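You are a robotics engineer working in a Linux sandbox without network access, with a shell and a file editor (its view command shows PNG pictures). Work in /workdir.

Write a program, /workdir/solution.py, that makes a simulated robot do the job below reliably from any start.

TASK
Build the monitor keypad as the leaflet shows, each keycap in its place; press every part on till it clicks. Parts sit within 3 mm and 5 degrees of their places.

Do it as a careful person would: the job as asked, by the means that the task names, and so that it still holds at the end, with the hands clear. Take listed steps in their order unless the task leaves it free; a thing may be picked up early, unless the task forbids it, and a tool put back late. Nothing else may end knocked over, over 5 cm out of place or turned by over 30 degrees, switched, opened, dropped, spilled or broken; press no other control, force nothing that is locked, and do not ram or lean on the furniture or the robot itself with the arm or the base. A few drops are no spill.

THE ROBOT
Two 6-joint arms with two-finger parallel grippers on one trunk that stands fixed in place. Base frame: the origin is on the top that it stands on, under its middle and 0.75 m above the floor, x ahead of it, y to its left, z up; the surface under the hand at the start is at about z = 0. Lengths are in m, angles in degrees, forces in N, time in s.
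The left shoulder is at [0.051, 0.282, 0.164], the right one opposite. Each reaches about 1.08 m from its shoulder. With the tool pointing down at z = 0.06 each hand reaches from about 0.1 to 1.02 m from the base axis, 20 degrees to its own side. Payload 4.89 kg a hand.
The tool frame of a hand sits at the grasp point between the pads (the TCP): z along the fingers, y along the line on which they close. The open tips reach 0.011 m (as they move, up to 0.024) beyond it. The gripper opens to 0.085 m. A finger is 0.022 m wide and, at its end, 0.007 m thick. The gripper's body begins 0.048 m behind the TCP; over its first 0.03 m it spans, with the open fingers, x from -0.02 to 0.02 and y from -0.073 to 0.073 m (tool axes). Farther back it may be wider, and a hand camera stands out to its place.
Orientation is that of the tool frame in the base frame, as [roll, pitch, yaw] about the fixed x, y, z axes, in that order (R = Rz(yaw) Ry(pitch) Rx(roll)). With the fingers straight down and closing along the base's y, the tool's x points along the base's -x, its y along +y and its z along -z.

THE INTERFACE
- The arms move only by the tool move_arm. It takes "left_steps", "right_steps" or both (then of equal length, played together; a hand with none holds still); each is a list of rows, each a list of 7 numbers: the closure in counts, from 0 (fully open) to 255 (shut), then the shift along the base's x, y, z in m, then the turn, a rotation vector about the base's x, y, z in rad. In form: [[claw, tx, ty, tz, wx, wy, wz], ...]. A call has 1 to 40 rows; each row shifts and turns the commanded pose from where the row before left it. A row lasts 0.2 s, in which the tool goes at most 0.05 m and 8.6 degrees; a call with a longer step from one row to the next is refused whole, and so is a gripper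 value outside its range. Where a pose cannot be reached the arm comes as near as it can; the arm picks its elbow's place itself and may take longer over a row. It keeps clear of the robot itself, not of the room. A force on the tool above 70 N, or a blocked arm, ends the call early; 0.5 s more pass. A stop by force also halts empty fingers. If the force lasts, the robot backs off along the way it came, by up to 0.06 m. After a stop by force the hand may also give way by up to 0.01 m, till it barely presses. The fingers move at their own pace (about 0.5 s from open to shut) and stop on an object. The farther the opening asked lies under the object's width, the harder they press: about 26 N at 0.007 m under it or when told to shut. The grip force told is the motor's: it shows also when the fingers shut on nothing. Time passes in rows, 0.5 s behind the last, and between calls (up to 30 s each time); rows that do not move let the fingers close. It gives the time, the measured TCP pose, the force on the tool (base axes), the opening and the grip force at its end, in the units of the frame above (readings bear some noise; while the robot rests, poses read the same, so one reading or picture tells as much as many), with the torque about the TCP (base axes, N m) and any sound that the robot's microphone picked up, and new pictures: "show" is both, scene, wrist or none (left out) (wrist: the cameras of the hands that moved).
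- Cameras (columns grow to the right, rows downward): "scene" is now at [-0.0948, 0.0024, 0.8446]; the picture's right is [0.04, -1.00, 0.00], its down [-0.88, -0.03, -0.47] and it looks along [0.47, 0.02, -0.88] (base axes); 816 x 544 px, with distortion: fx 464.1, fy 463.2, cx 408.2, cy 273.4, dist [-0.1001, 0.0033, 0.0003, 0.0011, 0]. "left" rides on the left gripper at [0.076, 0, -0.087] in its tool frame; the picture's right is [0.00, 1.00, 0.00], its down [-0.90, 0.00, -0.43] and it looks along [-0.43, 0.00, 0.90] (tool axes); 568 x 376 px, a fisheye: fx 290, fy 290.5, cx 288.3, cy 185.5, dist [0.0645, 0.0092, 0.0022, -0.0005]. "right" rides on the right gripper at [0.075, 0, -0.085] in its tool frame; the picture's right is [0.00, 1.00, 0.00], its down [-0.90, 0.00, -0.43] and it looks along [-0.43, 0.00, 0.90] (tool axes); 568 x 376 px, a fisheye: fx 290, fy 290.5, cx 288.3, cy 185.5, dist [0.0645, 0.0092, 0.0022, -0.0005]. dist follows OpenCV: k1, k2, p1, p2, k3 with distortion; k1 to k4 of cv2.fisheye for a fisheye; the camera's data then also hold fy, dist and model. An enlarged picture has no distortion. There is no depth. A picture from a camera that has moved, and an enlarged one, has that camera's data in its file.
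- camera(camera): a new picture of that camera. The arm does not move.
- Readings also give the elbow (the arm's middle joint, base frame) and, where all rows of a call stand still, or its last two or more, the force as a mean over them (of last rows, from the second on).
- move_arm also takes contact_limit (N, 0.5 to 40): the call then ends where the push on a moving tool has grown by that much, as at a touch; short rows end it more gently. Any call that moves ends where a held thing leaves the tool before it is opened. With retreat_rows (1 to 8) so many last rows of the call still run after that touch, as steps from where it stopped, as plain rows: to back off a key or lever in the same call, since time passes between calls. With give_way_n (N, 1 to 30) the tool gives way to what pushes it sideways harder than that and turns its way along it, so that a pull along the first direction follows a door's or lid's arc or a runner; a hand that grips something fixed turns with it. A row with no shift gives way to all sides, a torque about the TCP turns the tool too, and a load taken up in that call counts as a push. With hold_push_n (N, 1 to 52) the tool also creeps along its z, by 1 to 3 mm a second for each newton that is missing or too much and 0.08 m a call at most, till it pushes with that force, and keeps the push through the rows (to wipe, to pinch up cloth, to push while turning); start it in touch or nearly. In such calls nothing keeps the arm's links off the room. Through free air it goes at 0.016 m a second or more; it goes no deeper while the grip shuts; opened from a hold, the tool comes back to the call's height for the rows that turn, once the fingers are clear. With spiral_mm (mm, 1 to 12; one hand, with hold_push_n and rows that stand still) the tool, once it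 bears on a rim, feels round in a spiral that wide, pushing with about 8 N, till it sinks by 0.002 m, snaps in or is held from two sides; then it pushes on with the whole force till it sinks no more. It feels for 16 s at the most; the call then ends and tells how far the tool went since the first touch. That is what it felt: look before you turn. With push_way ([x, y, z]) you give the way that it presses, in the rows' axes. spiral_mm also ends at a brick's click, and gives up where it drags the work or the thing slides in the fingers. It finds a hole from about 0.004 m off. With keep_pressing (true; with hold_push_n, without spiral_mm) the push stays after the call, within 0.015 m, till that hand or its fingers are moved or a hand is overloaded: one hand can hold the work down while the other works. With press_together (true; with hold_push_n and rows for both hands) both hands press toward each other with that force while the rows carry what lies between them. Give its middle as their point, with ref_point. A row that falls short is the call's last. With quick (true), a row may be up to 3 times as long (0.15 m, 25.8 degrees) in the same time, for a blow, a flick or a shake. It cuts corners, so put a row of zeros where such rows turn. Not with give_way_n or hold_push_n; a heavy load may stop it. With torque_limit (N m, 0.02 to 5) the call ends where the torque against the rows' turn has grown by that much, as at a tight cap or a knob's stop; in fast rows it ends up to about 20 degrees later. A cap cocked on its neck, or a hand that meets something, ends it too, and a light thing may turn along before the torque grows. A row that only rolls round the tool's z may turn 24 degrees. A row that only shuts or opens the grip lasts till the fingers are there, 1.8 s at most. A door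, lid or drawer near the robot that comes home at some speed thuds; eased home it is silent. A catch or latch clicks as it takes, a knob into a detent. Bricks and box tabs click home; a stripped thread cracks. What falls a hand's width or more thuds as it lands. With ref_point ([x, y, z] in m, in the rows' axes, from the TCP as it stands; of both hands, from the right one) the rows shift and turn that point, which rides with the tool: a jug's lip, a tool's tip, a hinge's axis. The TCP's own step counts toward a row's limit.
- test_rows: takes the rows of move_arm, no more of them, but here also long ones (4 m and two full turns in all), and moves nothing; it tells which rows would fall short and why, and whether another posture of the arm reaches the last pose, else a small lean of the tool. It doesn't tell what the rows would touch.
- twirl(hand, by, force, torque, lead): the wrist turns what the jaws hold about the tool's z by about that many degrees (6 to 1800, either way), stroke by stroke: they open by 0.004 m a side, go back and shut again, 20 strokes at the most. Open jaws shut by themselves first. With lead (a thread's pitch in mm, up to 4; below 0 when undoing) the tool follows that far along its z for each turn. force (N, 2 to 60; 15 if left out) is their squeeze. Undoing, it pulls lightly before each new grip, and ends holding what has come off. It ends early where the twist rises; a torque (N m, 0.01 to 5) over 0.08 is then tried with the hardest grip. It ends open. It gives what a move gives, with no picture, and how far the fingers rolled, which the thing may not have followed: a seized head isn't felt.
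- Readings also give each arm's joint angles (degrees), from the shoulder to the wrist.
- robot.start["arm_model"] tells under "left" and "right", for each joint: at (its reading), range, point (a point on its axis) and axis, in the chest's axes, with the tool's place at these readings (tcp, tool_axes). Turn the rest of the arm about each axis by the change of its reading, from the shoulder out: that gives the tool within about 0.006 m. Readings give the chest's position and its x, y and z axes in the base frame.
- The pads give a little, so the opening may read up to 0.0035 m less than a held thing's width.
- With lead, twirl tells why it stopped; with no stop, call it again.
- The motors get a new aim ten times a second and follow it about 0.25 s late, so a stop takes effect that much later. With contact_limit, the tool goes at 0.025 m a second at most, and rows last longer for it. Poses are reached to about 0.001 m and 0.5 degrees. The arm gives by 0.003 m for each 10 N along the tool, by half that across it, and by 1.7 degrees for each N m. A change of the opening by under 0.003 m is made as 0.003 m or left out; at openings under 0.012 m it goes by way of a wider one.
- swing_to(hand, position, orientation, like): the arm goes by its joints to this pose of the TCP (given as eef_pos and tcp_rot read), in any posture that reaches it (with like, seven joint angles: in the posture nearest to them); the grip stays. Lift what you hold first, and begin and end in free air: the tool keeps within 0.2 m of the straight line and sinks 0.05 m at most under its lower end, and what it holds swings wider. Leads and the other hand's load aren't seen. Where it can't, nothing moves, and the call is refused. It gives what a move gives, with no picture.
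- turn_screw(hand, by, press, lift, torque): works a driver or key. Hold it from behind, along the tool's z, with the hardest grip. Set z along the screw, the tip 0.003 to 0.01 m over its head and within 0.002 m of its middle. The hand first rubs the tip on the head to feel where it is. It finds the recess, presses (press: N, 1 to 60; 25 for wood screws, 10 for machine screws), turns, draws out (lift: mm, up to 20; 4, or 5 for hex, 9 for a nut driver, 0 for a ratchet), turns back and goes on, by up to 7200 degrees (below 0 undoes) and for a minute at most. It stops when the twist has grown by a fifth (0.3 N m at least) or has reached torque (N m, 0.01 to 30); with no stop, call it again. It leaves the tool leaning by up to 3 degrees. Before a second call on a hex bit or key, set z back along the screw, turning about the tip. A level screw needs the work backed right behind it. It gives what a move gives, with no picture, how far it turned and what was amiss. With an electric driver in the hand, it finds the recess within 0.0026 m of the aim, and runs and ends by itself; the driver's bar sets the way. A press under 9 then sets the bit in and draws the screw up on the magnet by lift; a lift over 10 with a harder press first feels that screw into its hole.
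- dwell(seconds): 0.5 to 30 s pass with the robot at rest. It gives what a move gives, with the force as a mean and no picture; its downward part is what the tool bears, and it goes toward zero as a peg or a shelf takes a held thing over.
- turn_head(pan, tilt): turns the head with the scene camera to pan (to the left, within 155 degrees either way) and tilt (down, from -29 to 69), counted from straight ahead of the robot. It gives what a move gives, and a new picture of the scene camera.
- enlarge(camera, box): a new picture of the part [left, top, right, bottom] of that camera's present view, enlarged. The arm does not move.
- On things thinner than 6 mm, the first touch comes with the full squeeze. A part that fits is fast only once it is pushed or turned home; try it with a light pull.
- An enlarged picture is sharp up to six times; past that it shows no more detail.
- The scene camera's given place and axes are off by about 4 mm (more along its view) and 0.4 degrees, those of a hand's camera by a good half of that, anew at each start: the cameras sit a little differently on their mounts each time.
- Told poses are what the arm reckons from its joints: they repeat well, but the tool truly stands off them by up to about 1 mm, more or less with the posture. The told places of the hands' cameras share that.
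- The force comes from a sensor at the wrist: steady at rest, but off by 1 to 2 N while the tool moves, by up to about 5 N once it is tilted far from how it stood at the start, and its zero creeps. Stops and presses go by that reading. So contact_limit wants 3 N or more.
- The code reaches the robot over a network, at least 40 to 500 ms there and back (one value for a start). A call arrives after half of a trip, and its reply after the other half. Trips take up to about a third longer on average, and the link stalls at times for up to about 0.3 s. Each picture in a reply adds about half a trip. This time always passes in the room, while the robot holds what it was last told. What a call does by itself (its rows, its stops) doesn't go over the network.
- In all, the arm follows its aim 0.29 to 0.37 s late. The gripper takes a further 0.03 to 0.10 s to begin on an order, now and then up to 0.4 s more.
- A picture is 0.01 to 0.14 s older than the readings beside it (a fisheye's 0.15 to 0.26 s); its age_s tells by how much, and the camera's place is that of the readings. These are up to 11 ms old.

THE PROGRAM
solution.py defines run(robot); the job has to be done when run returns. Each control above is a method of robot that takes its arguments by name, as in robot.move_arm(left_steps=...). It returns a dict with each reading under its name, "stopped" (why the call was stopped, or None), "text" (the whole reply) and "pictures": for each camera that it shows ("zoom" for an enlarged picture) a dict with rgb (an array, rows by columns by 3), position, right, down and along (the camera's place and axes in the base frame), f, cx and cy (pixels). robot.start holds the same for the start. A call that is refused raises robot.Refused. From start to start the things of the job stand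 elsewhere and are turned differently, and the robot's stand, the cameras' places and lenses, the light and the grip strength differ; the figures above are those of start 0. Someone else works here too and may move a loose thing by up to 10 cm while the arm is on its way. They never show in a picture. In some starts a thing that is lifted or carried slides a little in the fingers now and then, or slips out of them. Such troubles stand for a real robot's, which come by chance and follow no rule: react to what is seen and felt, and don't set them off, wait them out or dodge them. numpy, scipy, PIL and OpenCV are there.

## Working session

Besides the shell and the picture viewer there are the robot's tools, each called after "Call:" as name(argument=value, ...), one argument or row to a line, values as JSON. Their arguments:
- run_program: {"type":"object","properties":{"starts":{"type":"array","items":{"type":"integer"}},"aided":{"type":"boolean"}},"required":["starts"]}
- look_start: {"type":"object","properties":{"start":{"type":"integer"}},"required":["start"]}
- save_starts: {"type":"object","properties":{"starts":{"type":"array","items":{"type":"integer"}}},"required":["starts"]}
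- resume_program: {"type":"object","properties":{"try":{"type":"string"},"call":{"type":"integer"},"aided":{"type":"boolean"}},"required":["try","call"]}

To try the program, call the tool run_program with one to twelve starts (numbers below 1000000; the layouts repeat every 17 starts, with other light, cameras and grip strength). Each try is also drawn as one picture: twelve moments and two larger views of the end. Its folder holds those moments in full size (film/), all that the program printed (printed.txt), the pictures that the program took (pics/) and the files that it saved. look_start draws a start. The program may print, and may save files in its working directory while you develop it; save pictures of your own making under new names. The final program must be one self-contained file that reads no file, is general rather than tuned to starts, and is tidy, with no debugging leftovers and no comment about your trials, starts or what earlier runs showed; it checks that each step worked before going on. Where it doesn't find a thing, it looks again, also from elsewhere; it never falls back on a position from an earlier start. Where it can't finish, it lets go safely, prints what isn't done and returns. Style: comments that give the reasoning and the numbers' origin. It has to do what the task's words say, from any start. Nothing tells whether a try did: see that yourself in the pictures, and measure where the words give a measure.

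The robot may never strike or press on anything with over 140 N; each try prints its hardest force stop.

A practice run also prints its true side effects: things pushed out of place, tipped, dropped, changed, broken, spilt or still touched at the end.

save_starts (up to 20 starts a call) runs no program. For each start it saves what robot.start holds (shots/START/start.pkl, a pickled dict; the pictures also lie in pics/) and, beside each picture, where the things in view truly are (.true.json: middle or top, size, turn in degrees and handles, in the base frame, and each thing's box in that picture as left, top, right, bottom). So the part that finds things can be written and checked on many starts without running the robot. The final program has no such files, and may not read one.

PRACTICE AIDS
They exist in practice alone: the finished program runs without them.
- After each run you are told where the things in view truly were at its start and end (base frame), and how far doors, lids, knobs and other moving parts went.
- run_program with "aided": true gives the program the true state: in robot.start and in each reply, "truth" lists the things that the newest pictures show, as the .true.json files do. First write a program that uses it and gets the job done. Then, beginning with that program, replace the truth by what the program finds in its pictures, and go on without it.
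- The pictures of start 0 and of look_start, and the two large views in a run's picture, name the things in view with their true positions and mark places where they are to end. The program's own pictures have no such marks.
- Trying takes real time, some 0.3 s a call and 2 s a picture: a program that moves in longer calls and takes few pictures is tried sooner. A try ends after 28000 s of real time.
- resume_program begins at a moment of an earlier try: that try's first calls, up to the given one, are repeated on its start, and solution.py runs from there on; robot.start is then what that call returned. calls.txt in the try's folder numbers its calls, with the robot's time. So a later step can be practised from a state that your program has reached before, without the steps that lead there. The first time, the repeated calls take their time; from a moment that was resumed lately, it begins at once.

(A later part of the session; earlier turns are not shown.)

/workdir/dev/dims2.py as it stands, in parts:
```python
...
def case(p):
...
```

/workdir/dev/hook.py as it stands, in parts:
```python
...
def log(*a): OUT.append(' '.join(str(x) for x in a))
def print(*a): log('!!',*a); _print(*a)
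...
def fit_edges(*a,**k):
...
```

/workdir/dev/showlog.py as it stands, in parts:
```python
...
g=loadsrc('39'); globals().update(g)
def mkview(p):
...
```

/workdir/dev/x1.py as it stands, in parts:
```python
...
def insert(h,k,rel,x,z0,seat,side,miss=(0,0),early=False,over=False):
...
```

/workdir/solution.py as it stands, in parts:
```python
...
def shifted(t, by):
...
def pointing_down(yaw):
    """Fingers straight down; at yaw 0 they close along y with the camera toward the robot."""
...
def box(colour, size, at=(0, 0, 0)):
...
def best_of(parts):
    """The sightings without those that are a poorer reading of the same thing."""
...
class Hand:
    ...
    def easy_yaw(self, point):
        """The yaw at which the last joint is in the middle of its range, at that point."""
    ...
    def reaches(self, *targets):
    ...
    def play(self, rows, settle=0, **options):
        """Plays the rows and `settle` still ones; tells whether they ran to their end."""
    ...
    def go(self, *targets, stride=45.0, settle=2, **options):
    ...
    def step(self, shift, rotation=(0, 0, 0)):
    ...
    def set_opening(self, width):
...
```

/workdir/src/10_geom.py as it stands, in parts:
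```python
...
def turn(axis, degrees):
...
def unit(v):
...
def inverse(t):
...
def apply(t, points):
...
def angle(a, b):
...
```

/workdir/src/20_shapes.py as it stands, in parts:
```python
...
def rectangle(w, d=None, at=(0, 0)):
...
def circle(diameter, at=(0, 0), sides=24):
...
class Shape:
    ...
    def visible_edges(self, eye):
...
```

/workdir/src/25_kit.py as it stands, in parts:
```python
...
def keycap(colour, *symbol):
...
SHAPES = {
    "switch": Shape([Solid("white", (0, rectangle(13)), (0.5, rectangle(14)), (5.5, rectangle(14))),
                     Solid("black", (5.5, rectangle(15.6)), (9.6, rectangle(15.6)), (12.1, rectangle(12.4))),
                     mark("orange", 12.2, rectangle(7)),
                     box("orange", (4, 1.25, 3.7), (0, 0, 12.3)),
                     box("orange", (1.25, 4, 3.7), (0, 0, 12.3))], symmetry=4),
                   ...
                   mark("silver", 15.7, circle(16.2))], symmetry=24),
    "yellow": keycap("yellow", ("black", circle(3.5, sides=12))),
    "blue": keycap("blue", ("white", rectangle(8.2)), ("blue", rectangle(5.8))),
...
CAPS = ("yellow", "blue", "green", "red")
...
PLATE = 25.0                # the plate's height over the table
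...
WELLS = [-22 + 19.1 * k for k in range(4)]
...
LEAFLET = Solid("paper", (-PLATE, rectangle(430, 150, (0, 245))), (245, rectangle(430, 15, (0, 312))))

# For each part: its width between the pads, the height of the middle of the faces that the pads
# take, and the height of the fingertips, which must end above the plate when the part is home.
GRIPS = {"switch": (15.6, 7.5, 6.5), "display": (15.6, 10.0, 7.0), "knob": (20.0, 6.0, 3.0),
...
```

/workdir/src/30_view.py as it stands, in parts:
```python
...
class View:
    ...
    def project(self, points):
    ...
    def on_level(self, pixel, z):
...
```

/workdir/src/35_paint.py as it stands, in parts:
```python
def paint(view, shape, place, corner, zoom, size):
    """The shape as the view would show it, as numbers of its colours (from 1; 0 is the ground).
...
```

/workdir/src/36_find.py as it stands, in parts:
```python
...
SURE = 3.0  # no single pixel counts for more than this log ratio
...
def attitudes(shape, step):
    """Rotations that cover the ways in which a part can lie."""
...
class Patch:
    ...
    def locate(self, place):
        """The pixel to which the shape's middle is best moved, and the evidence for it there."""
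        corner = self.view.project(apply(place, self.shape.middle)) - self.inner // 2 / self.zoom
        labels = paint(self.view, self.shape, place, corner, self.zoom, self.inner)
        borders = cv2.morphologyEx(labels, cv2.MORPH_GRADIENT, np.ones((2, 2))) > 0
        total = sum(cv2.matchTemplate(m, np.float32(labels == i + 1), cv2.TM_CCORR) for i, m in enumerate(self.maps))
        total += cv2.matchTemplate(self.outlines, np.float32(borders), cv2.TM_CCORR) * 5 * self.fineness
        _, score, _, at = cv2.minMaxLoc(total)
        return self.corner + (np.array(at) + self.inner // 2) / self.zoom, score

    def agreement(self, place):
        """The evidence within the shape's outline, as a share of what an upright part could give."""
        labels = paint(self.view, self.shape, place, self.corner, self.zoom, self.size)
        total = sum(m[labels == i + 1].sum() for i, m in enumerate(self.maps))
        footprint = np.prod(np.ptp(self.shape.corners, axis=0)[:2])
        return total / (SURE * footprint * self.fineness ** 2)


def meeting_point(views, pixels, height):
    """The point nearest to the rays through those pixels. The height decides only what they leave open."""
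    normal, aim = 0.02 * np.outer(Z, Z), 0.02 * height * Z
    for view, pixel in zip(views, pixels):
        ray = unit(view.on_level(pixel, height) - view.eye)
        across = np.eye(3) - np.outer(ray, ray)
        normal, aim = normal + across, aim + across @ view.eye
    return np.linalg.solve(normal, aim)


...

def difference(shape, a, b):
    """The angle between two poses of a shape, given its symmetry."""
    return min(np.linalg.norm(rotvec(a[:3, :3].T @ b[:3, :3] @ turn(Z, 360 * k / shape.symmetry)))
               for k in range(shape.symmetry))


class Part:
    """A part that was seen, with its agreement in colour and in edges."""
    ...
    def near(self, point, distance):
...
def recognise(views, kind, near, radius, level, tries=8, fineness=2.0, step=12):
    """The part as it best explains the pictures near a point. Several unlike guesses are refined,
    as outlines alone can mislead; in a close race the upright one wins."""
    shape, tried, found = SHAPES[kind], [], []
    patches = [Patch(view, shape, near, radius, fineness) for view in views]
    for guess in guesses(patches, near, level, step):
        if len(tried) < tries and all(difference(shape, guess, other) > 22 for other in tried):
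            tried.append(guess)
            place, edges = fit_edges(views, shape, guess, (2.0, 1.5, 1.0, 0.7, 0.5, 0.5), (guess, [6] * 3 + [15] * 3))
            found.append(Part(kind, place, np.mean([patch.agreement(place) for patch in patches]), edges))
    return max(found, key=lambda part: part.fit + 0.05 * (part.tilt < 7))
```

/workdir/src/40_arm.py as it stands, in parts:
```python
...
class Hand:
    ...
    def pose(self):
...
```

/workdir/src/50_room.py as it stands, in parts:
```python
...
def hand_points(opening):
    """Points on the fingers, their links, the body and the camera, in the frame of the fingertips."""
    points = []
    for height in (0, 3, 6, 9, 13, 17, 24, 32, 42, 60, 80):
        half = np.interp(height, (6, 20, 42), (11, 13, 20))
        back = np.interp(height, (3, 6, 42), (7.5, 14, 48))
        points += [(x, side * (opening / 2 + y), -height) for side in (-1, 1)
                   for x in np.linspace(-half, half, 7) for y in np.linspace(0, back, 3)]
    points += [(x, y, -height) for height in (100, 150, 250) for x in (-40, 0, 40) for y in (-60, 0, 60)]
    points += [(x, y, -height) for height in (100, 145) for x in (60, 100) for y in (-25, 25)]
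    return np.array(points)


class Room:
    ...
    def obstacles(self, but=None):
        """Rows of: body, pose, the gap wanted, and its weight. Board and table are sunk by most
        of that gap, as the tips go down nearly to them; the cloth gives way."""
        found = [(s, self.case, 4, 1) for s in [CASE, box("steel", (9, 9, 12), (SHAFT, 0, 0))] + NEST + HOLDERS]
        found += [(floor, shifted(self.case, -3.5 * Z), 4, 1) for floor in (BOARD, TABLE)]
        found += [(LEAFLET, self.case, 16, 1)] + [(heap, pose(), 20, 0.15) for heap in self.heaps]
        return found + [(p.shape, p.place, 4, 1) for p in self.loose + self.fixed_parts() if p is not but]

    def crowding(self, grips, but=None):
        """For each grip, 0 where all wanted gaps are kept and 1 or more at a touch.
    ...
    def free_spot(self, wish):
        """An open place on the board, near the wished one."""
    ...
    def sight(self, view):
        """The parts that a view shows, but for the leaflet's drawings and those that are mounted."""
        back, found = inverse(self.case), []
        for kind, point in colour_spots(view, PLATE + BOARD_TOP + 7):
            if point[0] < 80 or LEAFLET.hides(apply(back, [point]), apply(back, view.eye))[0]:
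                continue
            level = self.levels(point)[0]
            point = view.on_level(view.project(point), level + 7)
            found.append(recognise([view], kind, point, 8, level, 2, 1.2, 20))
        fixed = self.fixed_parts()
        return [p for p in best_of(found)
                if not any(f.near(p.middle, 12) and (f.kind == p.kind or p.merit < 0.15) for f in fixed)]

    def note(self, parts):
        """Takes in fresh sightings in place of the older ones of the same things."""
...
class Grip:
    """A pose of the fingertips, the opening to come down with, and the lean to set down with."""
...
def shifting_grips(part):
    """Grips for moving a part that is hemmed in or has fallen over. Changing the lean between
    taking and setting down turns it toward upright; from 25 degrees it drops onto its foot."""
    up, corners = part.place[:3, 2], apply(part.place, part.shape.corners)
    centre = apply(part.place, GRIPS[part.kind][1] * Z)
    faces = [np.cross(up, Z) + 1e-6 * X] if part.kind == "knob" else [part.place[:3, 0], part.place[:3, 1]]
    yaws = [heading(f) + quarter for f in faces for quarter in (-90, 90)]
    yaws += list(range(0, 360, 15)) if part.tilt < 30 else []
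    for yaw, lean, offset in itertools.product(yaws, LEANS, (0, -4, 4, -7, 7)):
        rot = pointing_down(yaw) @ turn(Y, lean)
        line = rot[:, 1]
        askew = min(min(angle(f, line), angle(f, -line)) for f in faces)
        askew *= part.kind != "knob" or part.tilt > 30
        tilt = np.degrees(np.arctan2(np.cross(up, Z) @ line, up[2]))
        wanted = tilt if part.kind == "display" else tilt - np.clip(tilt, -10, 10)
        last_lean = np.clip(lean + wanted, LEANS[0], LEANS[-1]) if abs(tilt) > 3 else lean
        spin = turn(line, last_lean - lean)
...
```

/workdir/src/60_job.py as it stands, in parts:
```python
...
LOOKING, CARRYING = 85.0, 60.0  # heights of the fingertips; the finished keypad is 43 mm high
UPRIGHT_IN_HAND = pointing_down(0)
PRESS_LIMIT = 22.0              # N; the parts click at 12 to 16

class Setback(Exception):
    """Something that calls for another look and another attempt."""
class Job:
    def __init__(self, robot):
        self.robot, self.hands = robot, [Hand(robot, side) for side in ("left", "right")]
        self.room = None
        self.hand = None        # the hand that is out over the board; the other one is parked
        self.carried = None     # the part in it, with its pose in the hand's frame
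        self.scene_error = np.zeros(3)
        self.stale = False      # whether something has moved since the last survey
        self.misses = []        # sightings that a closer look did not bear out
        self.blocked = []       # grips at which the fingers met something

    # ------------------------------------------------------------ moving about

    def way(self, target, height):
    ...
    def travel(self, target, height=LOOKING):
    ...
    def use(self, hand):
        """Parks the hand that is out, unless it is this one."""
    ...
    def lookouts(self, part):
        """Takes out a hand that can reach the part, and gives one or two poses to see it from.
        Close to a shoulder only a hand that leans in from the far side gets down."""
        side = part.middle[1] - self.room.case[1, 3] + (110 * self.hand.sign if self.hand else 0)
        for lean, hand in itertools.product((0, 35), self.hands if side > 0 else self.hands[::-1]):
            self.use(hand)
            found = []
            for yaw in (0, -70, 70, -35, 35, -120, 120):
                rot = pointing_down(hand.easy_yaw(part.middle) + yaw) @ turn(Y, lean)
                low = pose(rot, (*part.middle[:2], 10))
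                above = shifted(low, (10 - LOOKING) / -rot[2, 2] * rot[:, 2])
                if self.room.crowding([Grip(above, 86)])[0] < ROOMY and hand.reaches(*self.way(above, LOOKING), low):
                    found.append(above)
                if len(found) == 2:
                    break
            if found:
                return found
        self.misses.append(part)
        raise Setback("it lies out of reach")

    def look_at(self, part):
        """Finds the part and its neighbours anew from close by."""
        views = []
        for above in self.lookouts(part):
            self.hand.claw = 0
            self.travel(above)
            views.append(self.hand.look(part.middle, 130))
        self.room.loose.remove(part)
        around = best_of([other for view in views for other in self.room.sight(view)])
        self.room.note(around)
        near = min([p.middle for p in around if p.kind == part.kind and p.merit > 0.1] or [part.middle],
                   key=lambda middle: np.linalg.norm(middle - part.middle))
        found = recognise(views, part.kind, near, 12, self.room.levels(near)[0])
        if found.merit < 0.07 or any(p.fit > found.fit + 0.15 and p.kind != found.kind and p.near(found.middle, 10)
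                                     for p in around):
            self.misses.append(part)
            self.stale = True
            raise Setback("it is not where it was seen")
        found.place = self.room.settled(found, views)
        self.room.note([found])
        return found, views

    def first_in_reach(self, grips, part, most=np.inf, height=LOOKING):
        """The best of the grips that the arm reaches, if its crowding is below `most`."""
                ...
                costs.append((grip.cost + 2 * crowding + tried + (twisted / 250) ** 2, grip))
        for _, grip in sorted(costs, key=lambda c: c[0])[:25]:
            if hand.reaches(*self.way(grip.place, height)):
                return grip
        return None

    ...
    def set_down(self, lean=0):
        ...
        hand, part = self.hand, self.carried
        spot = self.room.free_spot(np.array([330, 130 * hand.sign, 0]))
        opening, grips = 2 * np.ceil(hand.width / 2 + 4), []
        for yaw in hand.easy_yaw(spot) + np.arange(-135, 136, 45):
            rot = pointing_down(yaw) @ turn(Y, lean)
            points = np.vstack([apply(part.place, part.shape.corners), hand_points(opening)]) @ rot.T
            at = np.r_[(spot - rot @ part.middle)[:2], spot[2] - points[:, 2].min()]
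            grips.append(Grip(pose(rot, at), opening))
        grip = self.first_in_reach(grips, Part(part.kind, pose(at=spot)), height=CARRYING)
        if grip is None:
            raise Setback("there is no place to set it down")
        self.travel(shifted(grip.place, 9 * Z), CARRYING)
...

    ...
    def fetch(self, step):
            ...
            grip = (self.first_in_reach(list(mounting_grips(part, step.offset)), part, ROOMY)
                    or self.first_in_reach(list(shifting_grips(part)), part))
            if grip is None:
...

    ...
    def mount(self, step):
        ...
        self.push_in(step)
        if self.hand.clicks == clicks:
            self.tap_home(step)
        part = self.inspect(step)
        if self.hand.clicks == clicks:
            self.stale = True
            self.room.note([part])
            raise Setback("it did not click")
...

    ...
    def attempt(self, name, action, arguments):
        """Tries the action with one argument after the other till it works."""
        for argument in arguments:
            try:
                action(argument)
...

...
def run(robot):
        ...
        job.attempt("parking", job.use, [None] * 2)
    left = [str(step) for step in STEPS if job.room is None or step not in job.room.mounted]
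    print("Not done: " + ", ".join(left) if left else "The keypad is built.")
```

View /tmp/a.png

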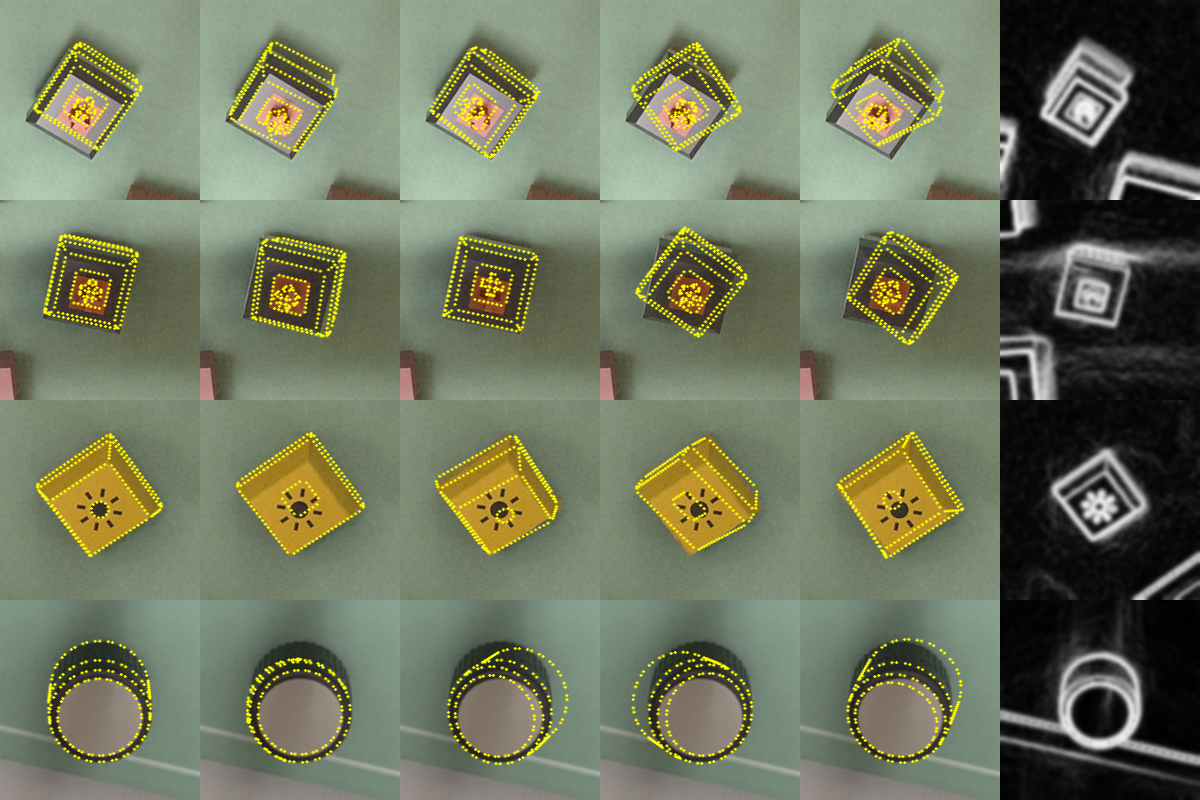

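```bash
cd /workdir; python3 - <<'EOF'
def sub(p,a,b,n=1):
    s=open(p).read(); assert s.count(a)>=1,(p,a); open(p,'w').write(s.replace(a,b))
F='src/36_find.py'
s=open(F).read()
a=s.index('def meeting_point('); b=s.index('def difference(')
s=s[:a]+'''def meeting_point(views, points):
    """The point nearest to the lines of sight through the points, one for each view. Their mean
    decides only what the lines leave open."""
    normal, aim = 0.02 * np.eye(3), 0.02 * np.mean(points, axis=0)
    for view, point in zip(views, points):
        ray = unit(point - view.eye)
        across = np.eye(3) - np.outer(ray, ray)
        normal, aim = normal + across, aim + across @ point
    return np.linalg.solve(normal, aim)


def guesses(patches, near, level, step):
    """For each attitude, the best first, the places where the shape fits best: on that level by
    each view alone, since glare may mislead one of them, and by all views at any height."""
    shape, found = patches[0].shape, []
    for rot in attitudes(shape, step):
        place = pose(rot, near - rot @ shape.middle)
        place[2, 3] += level - apply(place, shape.corners)[:, 2].min()
        middles, scores = zip(*(patch.locate(place) for patch in patches))
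        if len(patches) > 1:
            middles += (meeting_point([patch.view for patch in patches], middles),)
        found.append((sum(scores), [pose(rot, middle - rot @ shape.middle) for middle in middles]))
    return [places for _, places in sorted(found, key=lambda f: -f[0])]


'''+s[b:]
s=s.replace('''        """The pixel to which the shape's middle is best moved, and the evidence for it there."""
        corner = self.view.project(apply(place, self.shape.middle)) - self.inner // 2 / self.zoom
''','''        """Where on its level the shape's middle is best put, and the evidence for it there."""
        middle = apply(place, self.shape.middle)
        corner = self.view.project(middle) - self.inner // 2 / self.zoom
''').replace('''        return self.corner + (np.array(at) + self.inner // 2) / self.zoom, score''','''        return self.view.on_level(self.corner + (np.array(at) + self.inner // 2) / self.zoom, middle[2]), score''')
a=s.index('    for guess in guesses(patches, near, level, step):')
s=s[:a]+'''    for places in guesses(patches, near, level, step):
        if len(tried) < tries and all(difference(shape, places[0], other[0]) > 22 for other in tried):
            tried.append(places)
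    for guess in itertools.chain(*tried):
        place, edges = fit_edges(views, shape, guess, (2.0, 1.5, 1.0, 0.7, 0.6, 0.6), (guess, [6] * 3 + [15] * 3))
        found.append(Part(kind, place, np.mean([patch.agreement(place) for patch in patches]), edges))
    return max(found, key=lambda part: part.fit + 0.06 * (part.tilt < 7))
'''
open(F,'w').write(s)
sub('src/25_kit.py','''keycap("yellow", ("black", circle(3.5, sides=12))),''','''keycap("yellow", ("black", circle(3.5, sides=12)),
                     *[("dim yellow", rectangle(1.7, 0.8, (3.7, 0)) @ turn(Z, a)[:2, :2]) for a in range(0, 360, 45)]),''')
EOF
cat > dev/treg.py <<'EOF'
import sys,glob,time; sys.path.insert(0,'/workdir/dev')
from showlog import *
np.set_printoptions(precision=1,suppress=True,linewidth=200)
kinds=sys.argv[2:]
for R in sorted(glob.glob('/workdir/runs/'+sys.argv[1])):
    L=pickle.load(open(R+'/log.pkl','rb'))
    for i,(t,p,it) in enumerate(L):
        if t!='wide': continue
        k,T=it[0]
        if kinds and k not in kinds: continue
        V=[]
        for j in (i-1,i):
            if j==i or L[j][0]=='look': v=mkview(L[j][1]); v.board=L[j][1]['board']; V.append(v)
        sh=SHAPES[k]; near=apply(T,sh.middle)+(2,-1,0); level=7 if near[2]>9.5 else 0
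        got=[]; P0=g['Part']
        class P(P0):
            def __init__(s,*a): P0.__init__(s,*a); got.append(s)
        g['Part']=P; t0=time.time(); b=recognise(V,k,near,12,level); dt=time.time()-t0; g['Part']=P0
        o=max([q for q in got if abs(q.tilt-b.tilt)>10],key=lambda q:q.fit)
        print(R[-7:],i,'%-7s was %3.0f now %3.0f d'%(k,angle(T[:3,2],Z),b.tilt),b.middle-apply(T,sh.middle),'fit %.2f merit %.2f | other %3.0f margin %.2f  %.1fs'%(b.fit,b.merit,o.tilt,b.fit-o.fit,dt))
EOF
(python3 dev/treg.py '022_start4[025]' yellow switch red knob > /tmp/r1.txt &  python3 dev/treg.py '022_start[34][378]' yellow switch red knob > /tmp/r2.txt; wait); cat /tmp/r1.txt /tmp/r2.txt
```

```text
start40 13 switch  was   0 now   1 d [-0.  -0.   0.3] fit 1.06 merit 0.23 | other  23 margin 0.25  1.3s
start40 22 switch  was  82 now  82 d [ 0.1 -0.1 -0.5] fit 0.98 merit 0.18 | other  72 margin 0.28  1.3s
start40 25 switch  was   0 now   0 d [-0.1  0.1  0.4] fit 1.11 merit 0.27 | other  13 margin 0.32  1.2s
start40 31 switch  was   0 now   1 d [ 0.  -0.  -0.1] fit 1.11 merit 0.27 | other  26 margin 0.40  1.3s
start40 37 switch  was   0 now   1 d [-0.1  0.   0.2] fit 1.19 merit 0.21 | other  18 margin 0.37  1.3s
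start40 43 switch  was   0 now   1 d [-0.   0.1  0.6] fit 1.20 merit 0.23 | other  21 margin 0.30  1.3s
start40 55 yellow  was   0 now   0 d [-0.2  0.2  0.8] fit 1.54 merit 0.24 | other 174 margin 0.12  1.3s
start40 64 yellow  was   0 now   1 d [ 0. -0. -0.] fit 1.53 merit 0.23 | other 176 margin 0.18  1.3s
start40 82 red     was   0 now   0 d [ 0.2 -0.  -0.5] fit 1.38 merit 0.21 | other 179 margin 0.11  1.2s
start40 88 knob    was   0 now   1 d [-0.1  0.2  0.3] fit 1.29 merit 0.26 | other  14 margin 0.33  1.1s
start42 13 switch  was   0 now   0 d [-0.1  0.1  0.1] fit 1.10 merit 0.25 | other  19 margin 0.39  1.3s
start42 19 switch  was   0 now   1 d [ 0.  0. -0.] fit 1.61 merit 0.31 | other  18 margin 0.34  1.3s
start42 25 switch  was   0 now   0 d [-0. -0. -0.] fit 0.94 merit 0.20 | other  20 margin 0.39  1.3s
start42 31 switch  was  19 now   0 d [-0.1 -1.2 -0.9] fit 1.21 merit 0.33 | other  17 margin 0.29  1.3s
start42 34 switch  was   0 now   0 d [-0.   0.   0.2] fit 1.15 merit 0.29 | other  19 margin 0.43  1.3s
start42 46 yellow  was   0 now   0 d [-0.3 -0.3 -0.9] fit 1.46 merit 0.17 | other 178 margin 0.13  1.3s
start42 49 yellow  was   0 now   1 d [-0.  0.  0.] fit 1.56 merit 0.24 | other 175 margin 0.11  1.3s
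start42 70 red     was   0 now   1 d [ 0.  -0.  -0.1] fit 1.20 merit 0.13 | other 179 margin 0.11  1.2s
start42 76 knob    was   0 now   1 d [-0.2  0.2  0.7] fit 1.12 merit 0.18 | other  19 margin 0.29  1.0s
start45 13 switch  was   0 now   0 d [-0.   0.   0.2] fit 1.30 merit 0.28 | other  19 margin 0.41  1.2s
start45 19 switch  was   0 now   1 d [-0.2  0.2  0.7] fit 1.25 merit 0.29 | other  22 margin 0.39  1.3s
start45 25 switch  was   0 now   1 d [-0.   0.   0.2] fit 1.19 merit 0.22 | other  22 margin 0.30  1.3s
start45 31 switch  was   0 now   0 d [-0.  -0.   0.1] fit 1.28 merit 0.28 | other  13 margin 0.29  1.3s
start45 47 yellow  was   0 now   1 d [0.2 0.3 0.6] fit 1.56 merit 0.21 | other 177 margin 0.10  1.3s
start45 56 yellow  was   0 now   1 d [0.1 0.  0.1] fit 1.42 merit 0.20 | other 179 margin 0.05  1.2s
start45 58 yellow  was   0 now   0 d [-0.  -0.  -0.1] fit 1.42 merit 0.20 | other 178 margin 0.02  1.3s
start45 60 yellow  was   0 now   0 d [-0.1 -0.  -0.4] fit 1.45 merit 0.23 | other 179 margin 0.07  1.2s
start45 62 yellow  was   0 now   0 d [-0.1 -0.  -0.5] fit 1.45 merit 0.22 | other 178 margin 0.04  1.2s
start45 64 yellow  was   0 now   0 d [-0.1 -0.  -0.5] fit 1.42 merit 0.20 | other 175 margin 0.01  1.3s
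start45 66 yellow  was   0 now   0 d [-0.2 -0.1 -0.8] fit 1.47 merit 0.23 | other 178 margin 0.06  1.2s
start45 80 red     was   0 now   0 d [-0.   0.1  0.2] fit 1.48 merit 0.29 | other 178 margin 0.07  1.2s
start45 86 knob    was   0 now   1 d [-0.2  0.2  0.6] fit 1.30 merit 0.26 | other  14 margin 0.40  1.0s
start38 13 switch  was   0 now   1 d [-0.   0.   0.1] fit 1.45 merit 0.23 | other  15 margin 0.21  1.4s
start38 19 switch  was   0 now   1 d [-0.   0.1  0.3] fit 1.30 merit 0.32 | other  28 margin 0.50  1.4s
start38 25 switch  was   0 now   0 d [-0.  -0.   0.1] fit 1.58 merit 0.28 | other  18 margin 0.44  1.2s
start38 31 switch  was 141 now 141 d [ 0.1 -0.1 -0.6] fit 0.99 merit 0.20 | other 111 margin 0.44  1.3s
start38 34 switch  was  81 now  81 d [-0.   0.   0.1] fit 1.17 merit 0.22 | other  67 margin 0.30  1.3s
start38 37 switch  was   0 now   0 d [-0.1  0.1  0.5] fit 1.04 merit 0.24 | other  20 margin 0.41  1.3s
start38 49 yellow  was   0 now   0 d [-0.   0.   0.2] fit 1.53 merit 0.21 | other 177 margin -0.02  1.3s
start38 67 red     was   0 now   1 d [0. 0. 0.] fit 1.28 merit 0.14 | other 174 margin 0.07  1.2s
start38 73 knob    was   0 now   1 d [-0.5  0.1  1.1] fit 1.24 merit 0.24 | other  15 margin 0.29  1.1s
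start43 13 switch  was   0 now   1 d [0.1 0.1 0.5] fit 1.39 merit 0.24 | other  15 margin 0.28  1.3s
start43 19 switch  was   0 now   2 d [ 0.  -0.1  0.4] fit 1.17 merit 0.15 | other  17 margin 0.08  1.3s
start43 25 switch  was   0 now   3 d [-0.5  0.3 -2.2] fit 1.34 merit 0.29 | other  20 margin 0.30  1.3s
start43 28 switch  was   0 now   0 d [-0.   0.   0.2] fit 1.28 merit 0.27 | other  19 margin 0.40  1.3s
start43 34 switch  was   0 now   1 d [-0.1 -0.   0.5] fit 1.25 merit 0.20 | other  18 margin 0.21  1.4s
start43 46 yellow  was   0 now   0 d [-0.  -0.   0.1] fit 1.52 merit 0.21 | other 139 margin 0.24  1.3s
start43 64 red     was   0 now   0 d [-0.1  0.   0.4] fit 1.23 merit 0.14 | other 140 margin 0.14  1.3s
start43 67 red     was   0 now   0 d [-0.   0.1  0.3] fit 1.34 merit 0.21 | other 179 margin 0.08  1.2s
start43 73 knob    was   0 now   0 d [-0.3  0.1  0.6] fit 1.29 merit 0.27 | other  17 margin 0.37  1.1s
start47 13 switch  was   0 now   2 d [ 0.3 -0.3 -0.9] fit 0.99 merit 0.20 | other  19 margin 0.30  1.3s
start47 19 switch  was   0 now   1 d [ 0.  -0.  -0.3] fit 0.98 merit 0.20 | other  21 margin 0.32  1.3s
start47 25 switch  was  11 now  11 d [ 0.1 -0.1 -0.4] fit 1.29 merit 0.28 | other  26 margin 0.37  1.3s
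start47 28 switch  was   0 now   0 d [ 0.1 -0.1 -0.6] fit 1.04 merit 0.24 | other  16 margin 0.39  1.3s
start47 34 switch  was   0 now   4 d [ 0.1 -0.2 -0.2] fit 0.96 merit 0.18 | other  22 margin 0.30  1.4s
start47 46 yellow  was   0 now   1 d [ 0.  -0.  -0.1] fit 1.58 merit 0.24 | other 180 margin 0.02  1.3s
start47 64 red     was   0 now   0 d [-0.1  0.1  0.5] fit 1.42 merit 0.25 | other 178 margin 0.04  1.3s
start47 70 knob    was   0 now   1 d [-0.3  0.2  0.6] fit 1.31 merit 0.26 | other  20 margin 0.41  1.1s
```

```bash
cd /workdir; python3 - <<'EOF'
def sub(p,a,b,n=1):
    s=open(p).read(); assert s.count(a)>=1,(p,a); open(p,'w').write(s.replace(a,b))
F='src/36_find.py'
sub(F,'''        """The evidence within the shape's outline, as a share of what an upright part could give."""
        labels = paint(self.view, self.shape, place, self.corner, self.zoom, self.size)
        total = sum(m[labels == i + 1].sum() for i, m in enumerate(self.maps))
''','''        """The evidence within the shape's outline, less the edges there that the shape does not
        account for, as a share of what an upright part could give."""
        labels = paint(self.view, self.shape, place, self.corner, self.zoom, self.size)
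        total = sum(m[labels == i + 1].sum() for i, m in enumerate(self.maps))
        points, _ = self.shape.visible_edges(apply(inverse(place), self.view.eye))
        for pixel in (self.view.project(apply(place, points)) - self.corner) * self.zoom:
            cv2.circle(labels, np.int32(16 * pixel), int(16 * 1.3 * self.fineness), 0, -1, shift=4)
        total -= 2 * SURE * np.maximum(self.outlines[labels > 0], 0).sum()
''')
EOF
(python3 dev/treg.py '022_start4[025]' > /tmp/r1.txt &  python3 dev/treg.py '022_start[34][378]' > /tmp/r2.txt; wait); cat /tmp/r1.txt /tmp/r2.txt | awk '{k=$3; for(i=1;i<=NF;i++){if($i=="margin")m=$(i+1); if($i=="merit")e=$(i+1)}; M[k]=M[k]" "m; E[k]=E[k]" "e; if(($5-$7)^2>25)print} END{for(k in M){print k,"margin",M[k]; print k,"merit ",E[k]}}'
```

```text
start42 31 switch  was  19 now   0 d [-0.1 -1.2 -0.9] fit 1.21 merit 0.33 | other  17 margin 0.29  1.4s
display margin  0.36 0.18 0.29 0.37 0.34 0.49
display merit   0.24 0.21 0.31 0.27 0.27 0.34
switch margin  0.25 0.28 0.32 0.41 0.37 0.30 0.39 0.34 0.39 0.29 0.43 0.42 0.39 0.30 0.29 0.21 0.50 0.44 0.46 0.30 0.41 0.28 0.08 0.30 0.41 0.21 0.30 0.32 0.38 0.39 0.30
switch merit   0.23 0.18 0.27 0.27 0.21 0.23 0.25 0.31 0.20 0.33 0.29 0.28 0.29 0.22 0.28 0.23 0.32 0.28 0.20 0.22 0.24 0.24 0.15 0.29 0.27 0.20 0.20 0.20 0.28 0.24 0.18
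red margin  0.27 0.31 0.25 0.24 0.30 0.25 0.19
red merit   0.21 0.13 0.29 0.14 0.14 0.21 0.25
yellow margin  0.30 0.36 0.27 0.31 0.26 0.22 0.19 0.25 0.22 0.19 0.23 0.15 0.38 0.20
yellow merit   0.24 0.23 0.17 0.24 0.21 0.20 0.20 0.23 0.22 0.20 0.23 0.21 0.21 0.24
knob margin  0.35 0.32 0.41 0.31 0.40 0.44
knob merit   0.26 0.18 0.26 0.24 0.27 0.26
green margin  0.26 0.37 0.39 0.38 0.35 0.27 0.48
green merit   0.17 0.24 0.27 0.20 0.18 0.29 0.23
blue margin  0.42 0.54 0.38 0.31 0.43 0.34
blue merit   0.25 0.29 0.23 0.18 0.23 0.29
```

```bash
cd /workdir; python3 - <<'EOF'
def sub(p,a,b,n=1):
    s=open(p).read(); assert s.count(a)>=1,(p,a); open(p,'w').write(s.replace(a,b))
K='src/25_kit.py'
sub(K,'''
# For each part: its width''','''# Cartons stand in a row beside the leaflet, and the bench has walls at its ends and behind them.
SURROUNDINGS = [box("card", (1200, 200, 60), (0, 350, -PLATE)), box("wall", (1200, 400, 900), (0, 570, -PLATE))]
SURROUNDINGS += [box("wall", (400, 1200, 900), (x, 0, -PLATE)) for x in (-790, 790)]

# For each part: its width''')
R='src/50_room.py'
sub(R,'''    """Points on the fingers, their links, the body and the camera, in the frame of the fingertips."""''','''    """Points on the fingers, their links, the body, the camera and the wrist, in the frame of the fingertips."""''')
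sub(R,'''    points += [(x, y, -height) for height in (100, 150, 250) for x in (-40, 0, 40) for y in (-60, 0, 60)]
    points += [(x, y, -height) for height in (100, 145) for x in (60, 100) for y in (-25, 25)]
''','''    points += [(x, y, -height) for height in (100, 150) for x in (-40, 0, 40) for y in (-60, 0, 60)]
    points += [(x, y, -height) for height in (100, 145) for x in (60, 100) for y in (-25, 25)]
    points += [(x, y, -height) for height in (210, 270, 330) for x, y in circle(125, sides=8)]
''')
sub(R,'''        found += [(LEAFLET, self.case, 16, 1)] + [(heap, pose(), 20, 0.15) for heap in self.heaps]''','''        found += [(s, self.case, 16, 1) for s in [LEAFLET] + SURROUNDINGS]
        found += [(heap, pose(), 20, 0.15) for heap in self.heaps]''')
sub(R,'''        return [p for p in best_of(found)
                if not any(f.near(p.middle, 12) and (f.kind == p.kind or p.merit < 0.15) for f in fixed)]''','''        return [p for p in best_of(found) if not any(
            f.near(p.middle, 12) and (f.kind == p.kind or p.kind not in CAPS or p.merit < 0.15) for f in fixed)]''')
sub(R,'''but for the leaflet's drawings and those that are mounted."""''','''but for the leaflet's drawings and those that are mounted.
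        Only a keycap is told surely enough to be believed on top of a mounted part."""''')
sub(R,'(0, -4, 4, -7, 7)','(0, -4, 4, -7, 7, -10, 10)')
J='src/60_job.py'
sub(J,'''        side = part.middle[1] - self.room.case[1, 3] + (110 * self.hand.sign if self.hand else 0)
        for lean, hand in itertools.product((0, 35), self.hands if side > 0 else self.hands[::-1]):
            self.use(hand)
            found = []
            for yaw in (0, -70, 70, -35, 35, -120, 120):''','''        side = part.middle[1] + (100 * self.hand.sign if self.hand else 0)
        for hand, lean in itertools.product(self.hands if side > 0 else self.hands[::-1], (0, 30, 45)):
            self.use(hand)
            found = []
            # After a setback it looks from other sides than before.
            for yaw in np.roll((0, -70, 70, -35, 35, -105, 105), -self.setbacks):''')
sub(J,'''        self.blocked = []       # grips at which the fingers met something
''','''        self.blocked = []       # grips at which the fingers met something
        self.setbacks = 0       # failed attempts at the present step
        self.done = []
''')
sub(J,'''        for _, grip in sorted(costs, key=lambda c: c[0])[:25]:
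            if hand.reaches(*self.way(grip.place, height)):
                return grip
        return None''','''        too_far = []
        for _, grip in sorted(costs, key=lambda c: c[0]):
            if not any(np.allclose(grip.place[:3, :3], other, atol=0.1) for other in too_far):
                if hand.reaches(*self.way(grip.place, height)):
                    return grip
                too_far.append(grip.place[:3, :3])
        return None''')
sub(J,'''        spot = self.room.free_spot(np.array([330, 130 * hand.sign, 0]))
        opening, grips = 2 * np.ceil(hand.width / 2 + 4), []
        for yaw in hand.easy_yaw(spot) + np.arange(-135, 136, 45):
            rot = pointing_down(yaw) @ turn(Y, lean)
            points = np.vstack([apply(part.place, part.shape.corners), hand_points(opening)]) @ rot.T
            at = np.r_[(spot - rot @ part.middle)[:2], spot[2] - points[:, 2].min()]
            grips.append(Grip(pose(rot, at), opening))
        grip = self.first_in_reach(grips, Part(part.kind, pose(at=spot)), height=CARRYING)
''','''        opening, grips = 2 * np.ceil(hand.width / 2 + 4), []
        spot = self.room.free_spot(np.array([320, 130 * hand.sign, 0]))
        for yaw in hand.easy_yaw(spot) + np.arange(-150, 151, 30):
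            rot = pointing_down(yaw) @ turn(Y, lean)
            points = np.vstack([apply(part.place, part.shape.corners), hand_points(opening)]) @ rot.T
            at = np.r_[(spot - rot @ part.middle)[:2], spot[2] - points[:, 2].min()]
            grips.append(Grip(pose(rot, at), opening))
        grip = self.first_in_reach(grips, Part(part.kind, pose(at=spot)), 1.0, CARRYING)
''')
sub(J,'''or self.first_in_reach(list(shifting_grips(part)), part))''','''or self.first_in_reach(list(shifting_grips(part)), part, 1.5))''')
sub(J,'def first_in_reach(self, grips, part, most=np.inf, height=LOOKING):','def first_in_reach(self, grips, part, most, height=LOOKING):')
sub(J,'''        if self.hand.clicks == clicks:
            self.stale = True
            self.room.note([part])
            raise Setback("it did not click")
        self.room.mounted.append(step)
''','''        if self.hand.clicks == clicks or part.merit < SEEN:
            self.stale = True
            raise Setback("it did not click into its place")
        self.room.mounted.append(step)
        off = inverse(self.hand.case @ step.seat) @ part.place
        # A part that has clicked is left alone, as it does not come out again.
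        if np.linalg.norm(off[:3, 3]) > 3 or part.tilt > 5:
            print(f"{step}: it has clicked, but sits {np.linalg.norm(off[:3, 3]):.1f} mm and {part.tilt:.0f} degrees off")
        else:
            self.done.append(step)
''')
sub(J,'found.merit < 0.07','found.merit < SEEN')
sub(J,'''PRESS_LIMIT = 22.0 ''','''SEEN = 0.06                     # the least merit of a part seen from close by; true ones have 0.12 to 0.45
PRESS_LIMIT = 22.0 ''')
sub(J,'''        for argument in arguments:
            try:''','''        for self.setbacks, argument in enumerate(arguments):
            try:''')
sub(J,'if job.room is None or step not in job.room.mounted]','if step not in job.done]')
EOF
cat > dev/stress.py <<'EOF'

# ---- stress: let parts fall on the way, to get them in every attitude
import random
_push=Job.push_in; DROPPED=set()
def push_in(j,step):
    if str(step) not in DROPPED and (step.kind!='switch' or step.x in WELLS[1:3]):
        DROPPED.add(str(step)); h=j.hand
        rnd=random.Random(str(step)+str(j.robot.start['left_eef_pos'])+SEED)
        spot=j.room.free_spot(np.array([rnd.uniform(250,420),h.sign*rnd.uniform(60,200),0]))
        for _ in range(20):
            rot=pointing_down(h.easy_yaw(spot)+rnd.uniform(-40,40))@turn(X,rnd.uniform(-45,45))@turn(Y,rnd.uniform(-20,45))
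            p=pose(rot,(*spot[:2],rnd.uniform(55,75)))
            if h.reaches(*j.way(p,LOOKING)) and j.room.crowding([Grip(p,40)])[0]<0.1: break
        j.travel(p); h.set_opening(45); h.play([],3); h.go(shifted(h.pose,30*Z)); h.set_opening(0)
        raise Setback('dropped on purpose')
    return _push(j,step)
Job.push_in=push_in
SEED='a'
EOF
cat src/*.py dev/hook.py dev/stress.py > solution.py; python3 -c "import ast;ast.parse(open('/workdir/solution.py').read())"
```

```text
(no output)
```

Call:
run_program(
  starts=[45,42,1,3],
  aided=true,
)

```text
start 45: the program ran to its end; ended at 1539 s after 991 calls; force stops 0; side effects: none; picture: runs/023_start45/film.png
truly, at the start (base frame, m): black key switch middle [0.294, 0.275, 0.008], turned -23.0 degrees; black key switch middle [0.445, -0.025, 0.015], turned -150.0 degrees; black key switch middle [0.259, 0.08, 0.015], turned -178.0 degrees; black key switch middle [0.421, 0.011, 0.015], turned -72.0 degrees; yellow keycap middle [0.251, -0.3, 0.012], turned -135.0 degrees; blue keycap middle [0.369, 0.081, 0.012], turned -167.0 degrees; green keycap middle [0.43, -0.278, 0.012], turned 46.0 degrees; red keycap middle [0.304, 0.068, 0.012], turned 62.0 degrees; blue display module middle [0.234, -0.039, 0.015], turned -174.0 degrees; black volume knob middle [0.301, -0.333, 0.015], turned 78.0 degrees; leaflet middle [0.598, -0.031, 0.133], turned -89.0 degrees; bezel clips carton middle [0.638, 0.295, 0.021], turned -96.0 degrees; feet carton middle [0.638, -0.485, 0.025], turned -83.0 degrees; hinges carton middle [0.628, 0.415, 0.026], turned -93.0 degrees; grey keypad case middle [0.328, -0.055, 0.022], turned -90.0 degrees; yellow cloth middle [0.354, 0.372, 0.022],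 its own corners [[0.244, 0.341, 0.001], [0.368, 0.335, 0.001], [0.398, 0.452, 0.001], [0.325, 0.318, 0.022]], 18% lying open
truly, at the end (base frame, m): black key switch middle [0.329, -0.091, 0.027], turned 90.0 degrees; black key switch middle [0.329, -0.072, 0.027], turned -90.0 degrees; black key switch middle [0.329, -0.033, 0.026], turned 180.0 degrees; black key switch middle [0.329, -0.052, 0.026], turned -90.0 degrees; yellow keycap middle [0.329, -0.033, 0.036], turned 90.0 degrees; blue keycap middle [0.329, -0.052, 0.036], turned 180.0 degrees; green keycap middle [0.329, -0.072, 0.036], turned 180.0 degrees; red keycap middle [0.329, -0.091, 0.036], turned 90.0 degrees; blue display module middle [0.329, 0.0, 0.027], turned 90.0 degrees; black volume knob middle [0.329, -0.118, 0.035], turned 113.0 degrees; yellow cloth middle [0.354, 0.372, 0.022], its own corners [[0.244, 0.341, 0.001], [0.368, 0.335, 0.001], [0.398, 0.452, 0.001], [0.325, 0.318, 0.022]], 18% lying open; hinges carton middle [0.628, 0.415, 0.026], turned -93.0 degrees; bezel clips carton middle [0.638, 0.295, 0.021], turned -96.0 degrees; feet carton middle [0.638, -0.485, 0.025], turned -83.0 degrees; ribbons carton middle [0.618, -0.605, 0.025], turned -88.0 degrees
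switch at key 2: dropped on purpose
switch at key 3: dropped on purpose
display: dropped on purpose
yellow keycap at key 1: dropped on purpose
blue keycap at key 2: dropped on purpose
green keycap at key 3: it has moved
green keycap at key 3: dropped on purpose
red keycap at key 4: dropped on purpose
knob: dropped on purpose
The keypad is built.
cpu 222 s

start 42: the program ran to its end; ended at 1944 s after 1278 calls; force stops 0; side effects: none; picture: runs/023_start42/film.png
truly, at the start (base frame, m): black key switch middle [0.308, 0.261, 0.015], turned -107.0 degrees; black key switch middle [0.427, 0.116, 0.015], turned -175.0 degrees; black key switch middle [0.161, 0.152, 0.015], turned -174.0 degrees; black key switch middle [0.387, 0.189, 0.015], turned 111.0 degrees; yellow keycap middle [0.226, -0.284, 0.012], turned 86.0 degrees; blue keycap middle [0.243, -0.162, 0.012], turned 159.0 degrees; green keycap middle [0.327, -0.333, 0.009], turned -44.0 degrees; red keycap middle [0.422, -0.211, 0.012], turned -107.0 degrees; blue display module middle [0.218, 0.033, 0.015], turned -34.0 degrees; black volume knob middle [0.274, -0.304, 0.015], turned -161.0 degrees; leaflet middle [0.549, 0.009, 0.133], turned -90.0 degrees; feet carton middle [0.588, -0.435, 0.025], turned -83.0 degrees; ribbons carton middle [0.568, -0.555, 0.025], turned -88.0 degrees; bezel clips carton middle [0.588, 0.345, 0.021], turned -96.0 degrees; grey keypad case middle [0.278, -0.005, 0.022], turned -90.0 degrees; green kit board middle [0.278, -0.005, 0.008], turned -90.0 degrees
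truly, at the end (base frame, m): black key switch middle [0.279, -0.021, 0.026], turned -90.0 degrees; black key switch middle [0.279, 0.017, 0.027], turned 90.0 degrees; black key switch middle [0.279, -0.002, 0.026], turned 180.0 degrees; black key switch middle [0.279, -0.04, 0.026], turned 180.0 degrees; yellow keycap middle [0.279, 0.017, 0.036], turned -90.0 degrees; blue keycap middle [0.279, -0.002, 0.036], turned 2.0 degrees; green keycap middle [0.279, -0.021, 0.036], turned 178.0 degrees; red keycap middle [0.279, -0.04, 0.035], turned 0.0 degrees; blue display module middle [0.279, 0.051, 0.027], turned 89.0 degrees; black volume knob middle [0.279, -0.068, 0.035], turned -88.0 degrees; bezel clips carton middle [0.588, 0.345, 0.021], turned -96.0 degrees; feet carton middle [0.588, -0.435, 0.025], turned -83.0 degrees; yellow cloth middle [0.304, 0.422, 0.022], its own corners [[0.194, 0.391, 0.001], [0.318, 0.385, 0.001], [0.348, 0.502, 0.001], [0.275, 0.368, 0.022]], 18% lying open; hinges carton middle [0.578, 0.465, 0.026], turned -93.0 degrees; ribbons carton middle [0.568, -0.555, 0.025], turned -88.0 degrees
switch at key 2: it has moved
switch at key 2: dropped on purpose
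switch at key 3: dropped on purpose
display: dropped on purpose
display: it does not go in
display: it does not go in
yellow keycap at key 1: dropped on purpose
blue keycap at key 2: dropped on purpose
green keycap at key 3: stopped on the way: stopped in row 20 (right hand): the held thing left the tool; the commanded pose is now the measured one
green keycap at key 3: dropped on purpose
red keycap at key 4: dropped on purpose
knob: dropped on purpose
The keypad is built.
cpu 208 s

start 1: the program ran to its end; ended at 2237 s after 1251 calls; force stops 0; side effects: none; picture: runs/023_start1/film.png
truly, at the start (base frame, m): black key switch middle [0.414, 0.246, 0.015], turned 111.0 degrees; black key switch middle [0.379, -0.062, 0.015], turned 45.0 degrees; black key switch middle [0.249, -0.1, 0.015], turned 103.0 degrees; black key switch middle [0.446, -0.065, 0.015], turned -100.0 degrees; yellow keycap middle [0.248, -0.268, 0.012], turned -16.0 degrees; blue keycap middle [0.283, 0.061, 0.012], turned 158.0 degrees; green keycap middle [0.413, -0.314, 0.012], turned 135.0 degrees; red keycap middle [0.337, -0.205, 0.012], turned 149.0 degrees; blue display module middle [0.249, 0.012, 0.015], turned 54.0 degrees; black volume knob middle [0.287, -0.297, 0.015], turned -71.0 degrees; leaflet middle [0.596, -0.055, 0.133], turned -90.0 degrees; bezel clips carton middle [0.638, 0.295, 0.021], turned -96.0 degrees; grey keypad case middle [0.328, -0.055, 0.022], turned -90.0 degrees; green kit board middle [0.328, -0.055, 0.008], turned -90.0 degrees; feet carton middle [0.638, -0.485, 0.025], turned -83.0 degrees; hinges carton middle [0.628, 0.415, 0.026], turned -93.0 degrees
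truly, at the end (base frame, m): black key switch middle [0.329, -0.089, 0.027], turned 0.0 degrees; black key switch middle [0.329, -0.07, 0.026], turned 90.0 degrees; black key switch middle [0.329, -0.051, 0.026], turned 0.0 degrees; black key switch middle [0.329, -0.032, 0.026], turned -180.0 degrees; yellow keycap middle [0.329, -0.032, 0.035], turned -180.0 degrees; blue keycap middle [0.329, -0.051, 0.035], turned 90.0 degrees; green keycap middle [0.33, -0.07, 0.035], turned -90.0 degrees; red keycap middle [0.329, -0.089, 0.036], turned 0.0 degrees; blue display module middle [0.329, 0.002, 0.027], turned -90.0 degrees; black volume knob middle [0.329, -0.117, 0.035], turned 53.0 degrees; yellow cloth middle [0.354, 0.372, 0.022], its own corners [[0.244, 0.341, 0.001], [0.368, 0.335, 0.001], [0.398, 0.453, 0.001], [0.325, 0.318, 0.022]], 18% lying open; hinges carton middle [0.628, 0.415, 0.026], turned -93.0 degrees; bezel clips carton middle [0.638, 0.295, 0.021], turned -96.0 degrees; feet carton middle [0.638, -0.485, 0.025], turned -83.0 degrees; leaflet middle [0.596, -0.055, 0.133], turned -90.0 degrees; ribbons carton middle [0.618, -0.605, 0.025], turned -88.0 degrees
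switch at key 2: it has moved
switch at key 2: dropped on purpose
switch at key 3: it has moved
switch at key 3: dropped on purpose
display: dropped on purpose
display: it does not come to stand upright
display: stopped on the way: stopped in row 5 (right hand): the held thing left the tool; the commanded pose is now the measured one
display: stopped on the way: stopped in row 9 (right hand): the held thing left the tool; the commanded pose is now the measured one
yellow keycap at key 1: dropped on purpose
blue keycap at key 2: dropped on purpose
green keycap at key 3: dropped on purpose
red keycap at key 4: dropped on purpose
knob: dropped on purpose
The keypad is built.
cpu 306 s

start 3: the program ran to its end; ended at 2048 s after 1156 calls; force stops 0; side effects: none; picture: runs/023_start3/film.png
truly, at the start (base frame, m): black key switch middle [0.374, 0.305, 0.015], turned 159.0 degrees; black key switch middle [0.515, 0.185, 0.015], turned 1.0 degrees; black key switch middle [0.294, -0.089, 0.015], turned 164.0 degrees; black key switch middle [0.521, -0.055, 0.015], turned -13.0 degrees; yellow keycap middle [0.377, -0.263, 0.012], turned 95.0 degrees; blue keycap middle [0.464, 0.051, 0.012], turned -160.0 degrees; green keycap middle [0.435, -0.308, 0.012], turned -138.0 degrees; red keycap middle [0.477, -0.198, 0.012], turned 89.0 degrees; blue display module middle [0.278, 0.031, 0.015], turned 81.0 degrees; black volume knob middle [0.331, -0.258, 0.015], turned 164.0 degrees; leaflet middle [0.646, -0.005, 0.133], turned -90.0 degrees; feet carton middle [0.688, -0.435, 0.025], turned -83.0 degrees; ribbons carton middle [0.668, -0.555, 0.025], turned -88.0 degrees; bezel clips carton middle [0.688, 0.345, 0.021], turned -96.0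 degrees; grey keypad case middle [0.378, -0.005, 0.022], turned -90.0 degrees; green kit board middle [0.378, -0.005, 0.008], turned -90.0 degrees
truly, at the end (base frame, m): black key switch middle [0.379, -0.04, 0.026], turned -90.0 degrees; black key switch middle [0.379, -0.021, 0.027], turned 90.0 degrees; black key switch middle [0.378, 0.017, 0.027], turned 90.0 degrees; black key switch middle [0.379, -0.002, 0.027], turned -90.0 degrees; yellow keycap middle [0.378, 0.017, 0.036], turned 0.0 degrees; blue keycap middle [0.379, -0.002, 0.036], turned -90.0 degrees; green keycap middle [0.379, -0.021, 0.036], turned 1.0 degrees; red keycap middle [0.379, -0.04, 0.036], turned -179.0 degrees; blue display module middle [0.378, 0.051, 0.027], turned -90.0 degrees; black volume knob middle [0.379, -0.068, 0.035], turned -161.0 degrees; yellow cloth middle [0.404, 0.422, 0.022], its own corners [[0.294, 0.391, 0.001], [0.418, 0.385, 0.001], [0.448, 0.502, 0.001], [0.375, 0.368, 0.022]], 18% lying open; bezel clips carton middle [0.688, 0.345, 0.021], turned -96.0 degrees; feet carton middle [0.688, -0.435, 0.025], turned -83.0 degrees; hinges carton middle [0.678, 0.465, 0.026], turned -93.0 degrees; ribbons carton middle [0.668, -0.555, 0.025], turned -88.0 degrees
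switch at key 2: dropped on purpose
switch at key 3: dropped on purpose
display: dropped on purpose
display: it does not come to stand upright
display: it does not come to stand upright
display: it is not where it was seen
yellow keycap at key 1: dropped on purpose
blue keycap at key 2: dropped on purpose
green keycap at key 3: dropped on purpose
red keycap at key 4: dropped on purpose
knob: dropped on purpose
The keypad is built.
cpu 229 s
```

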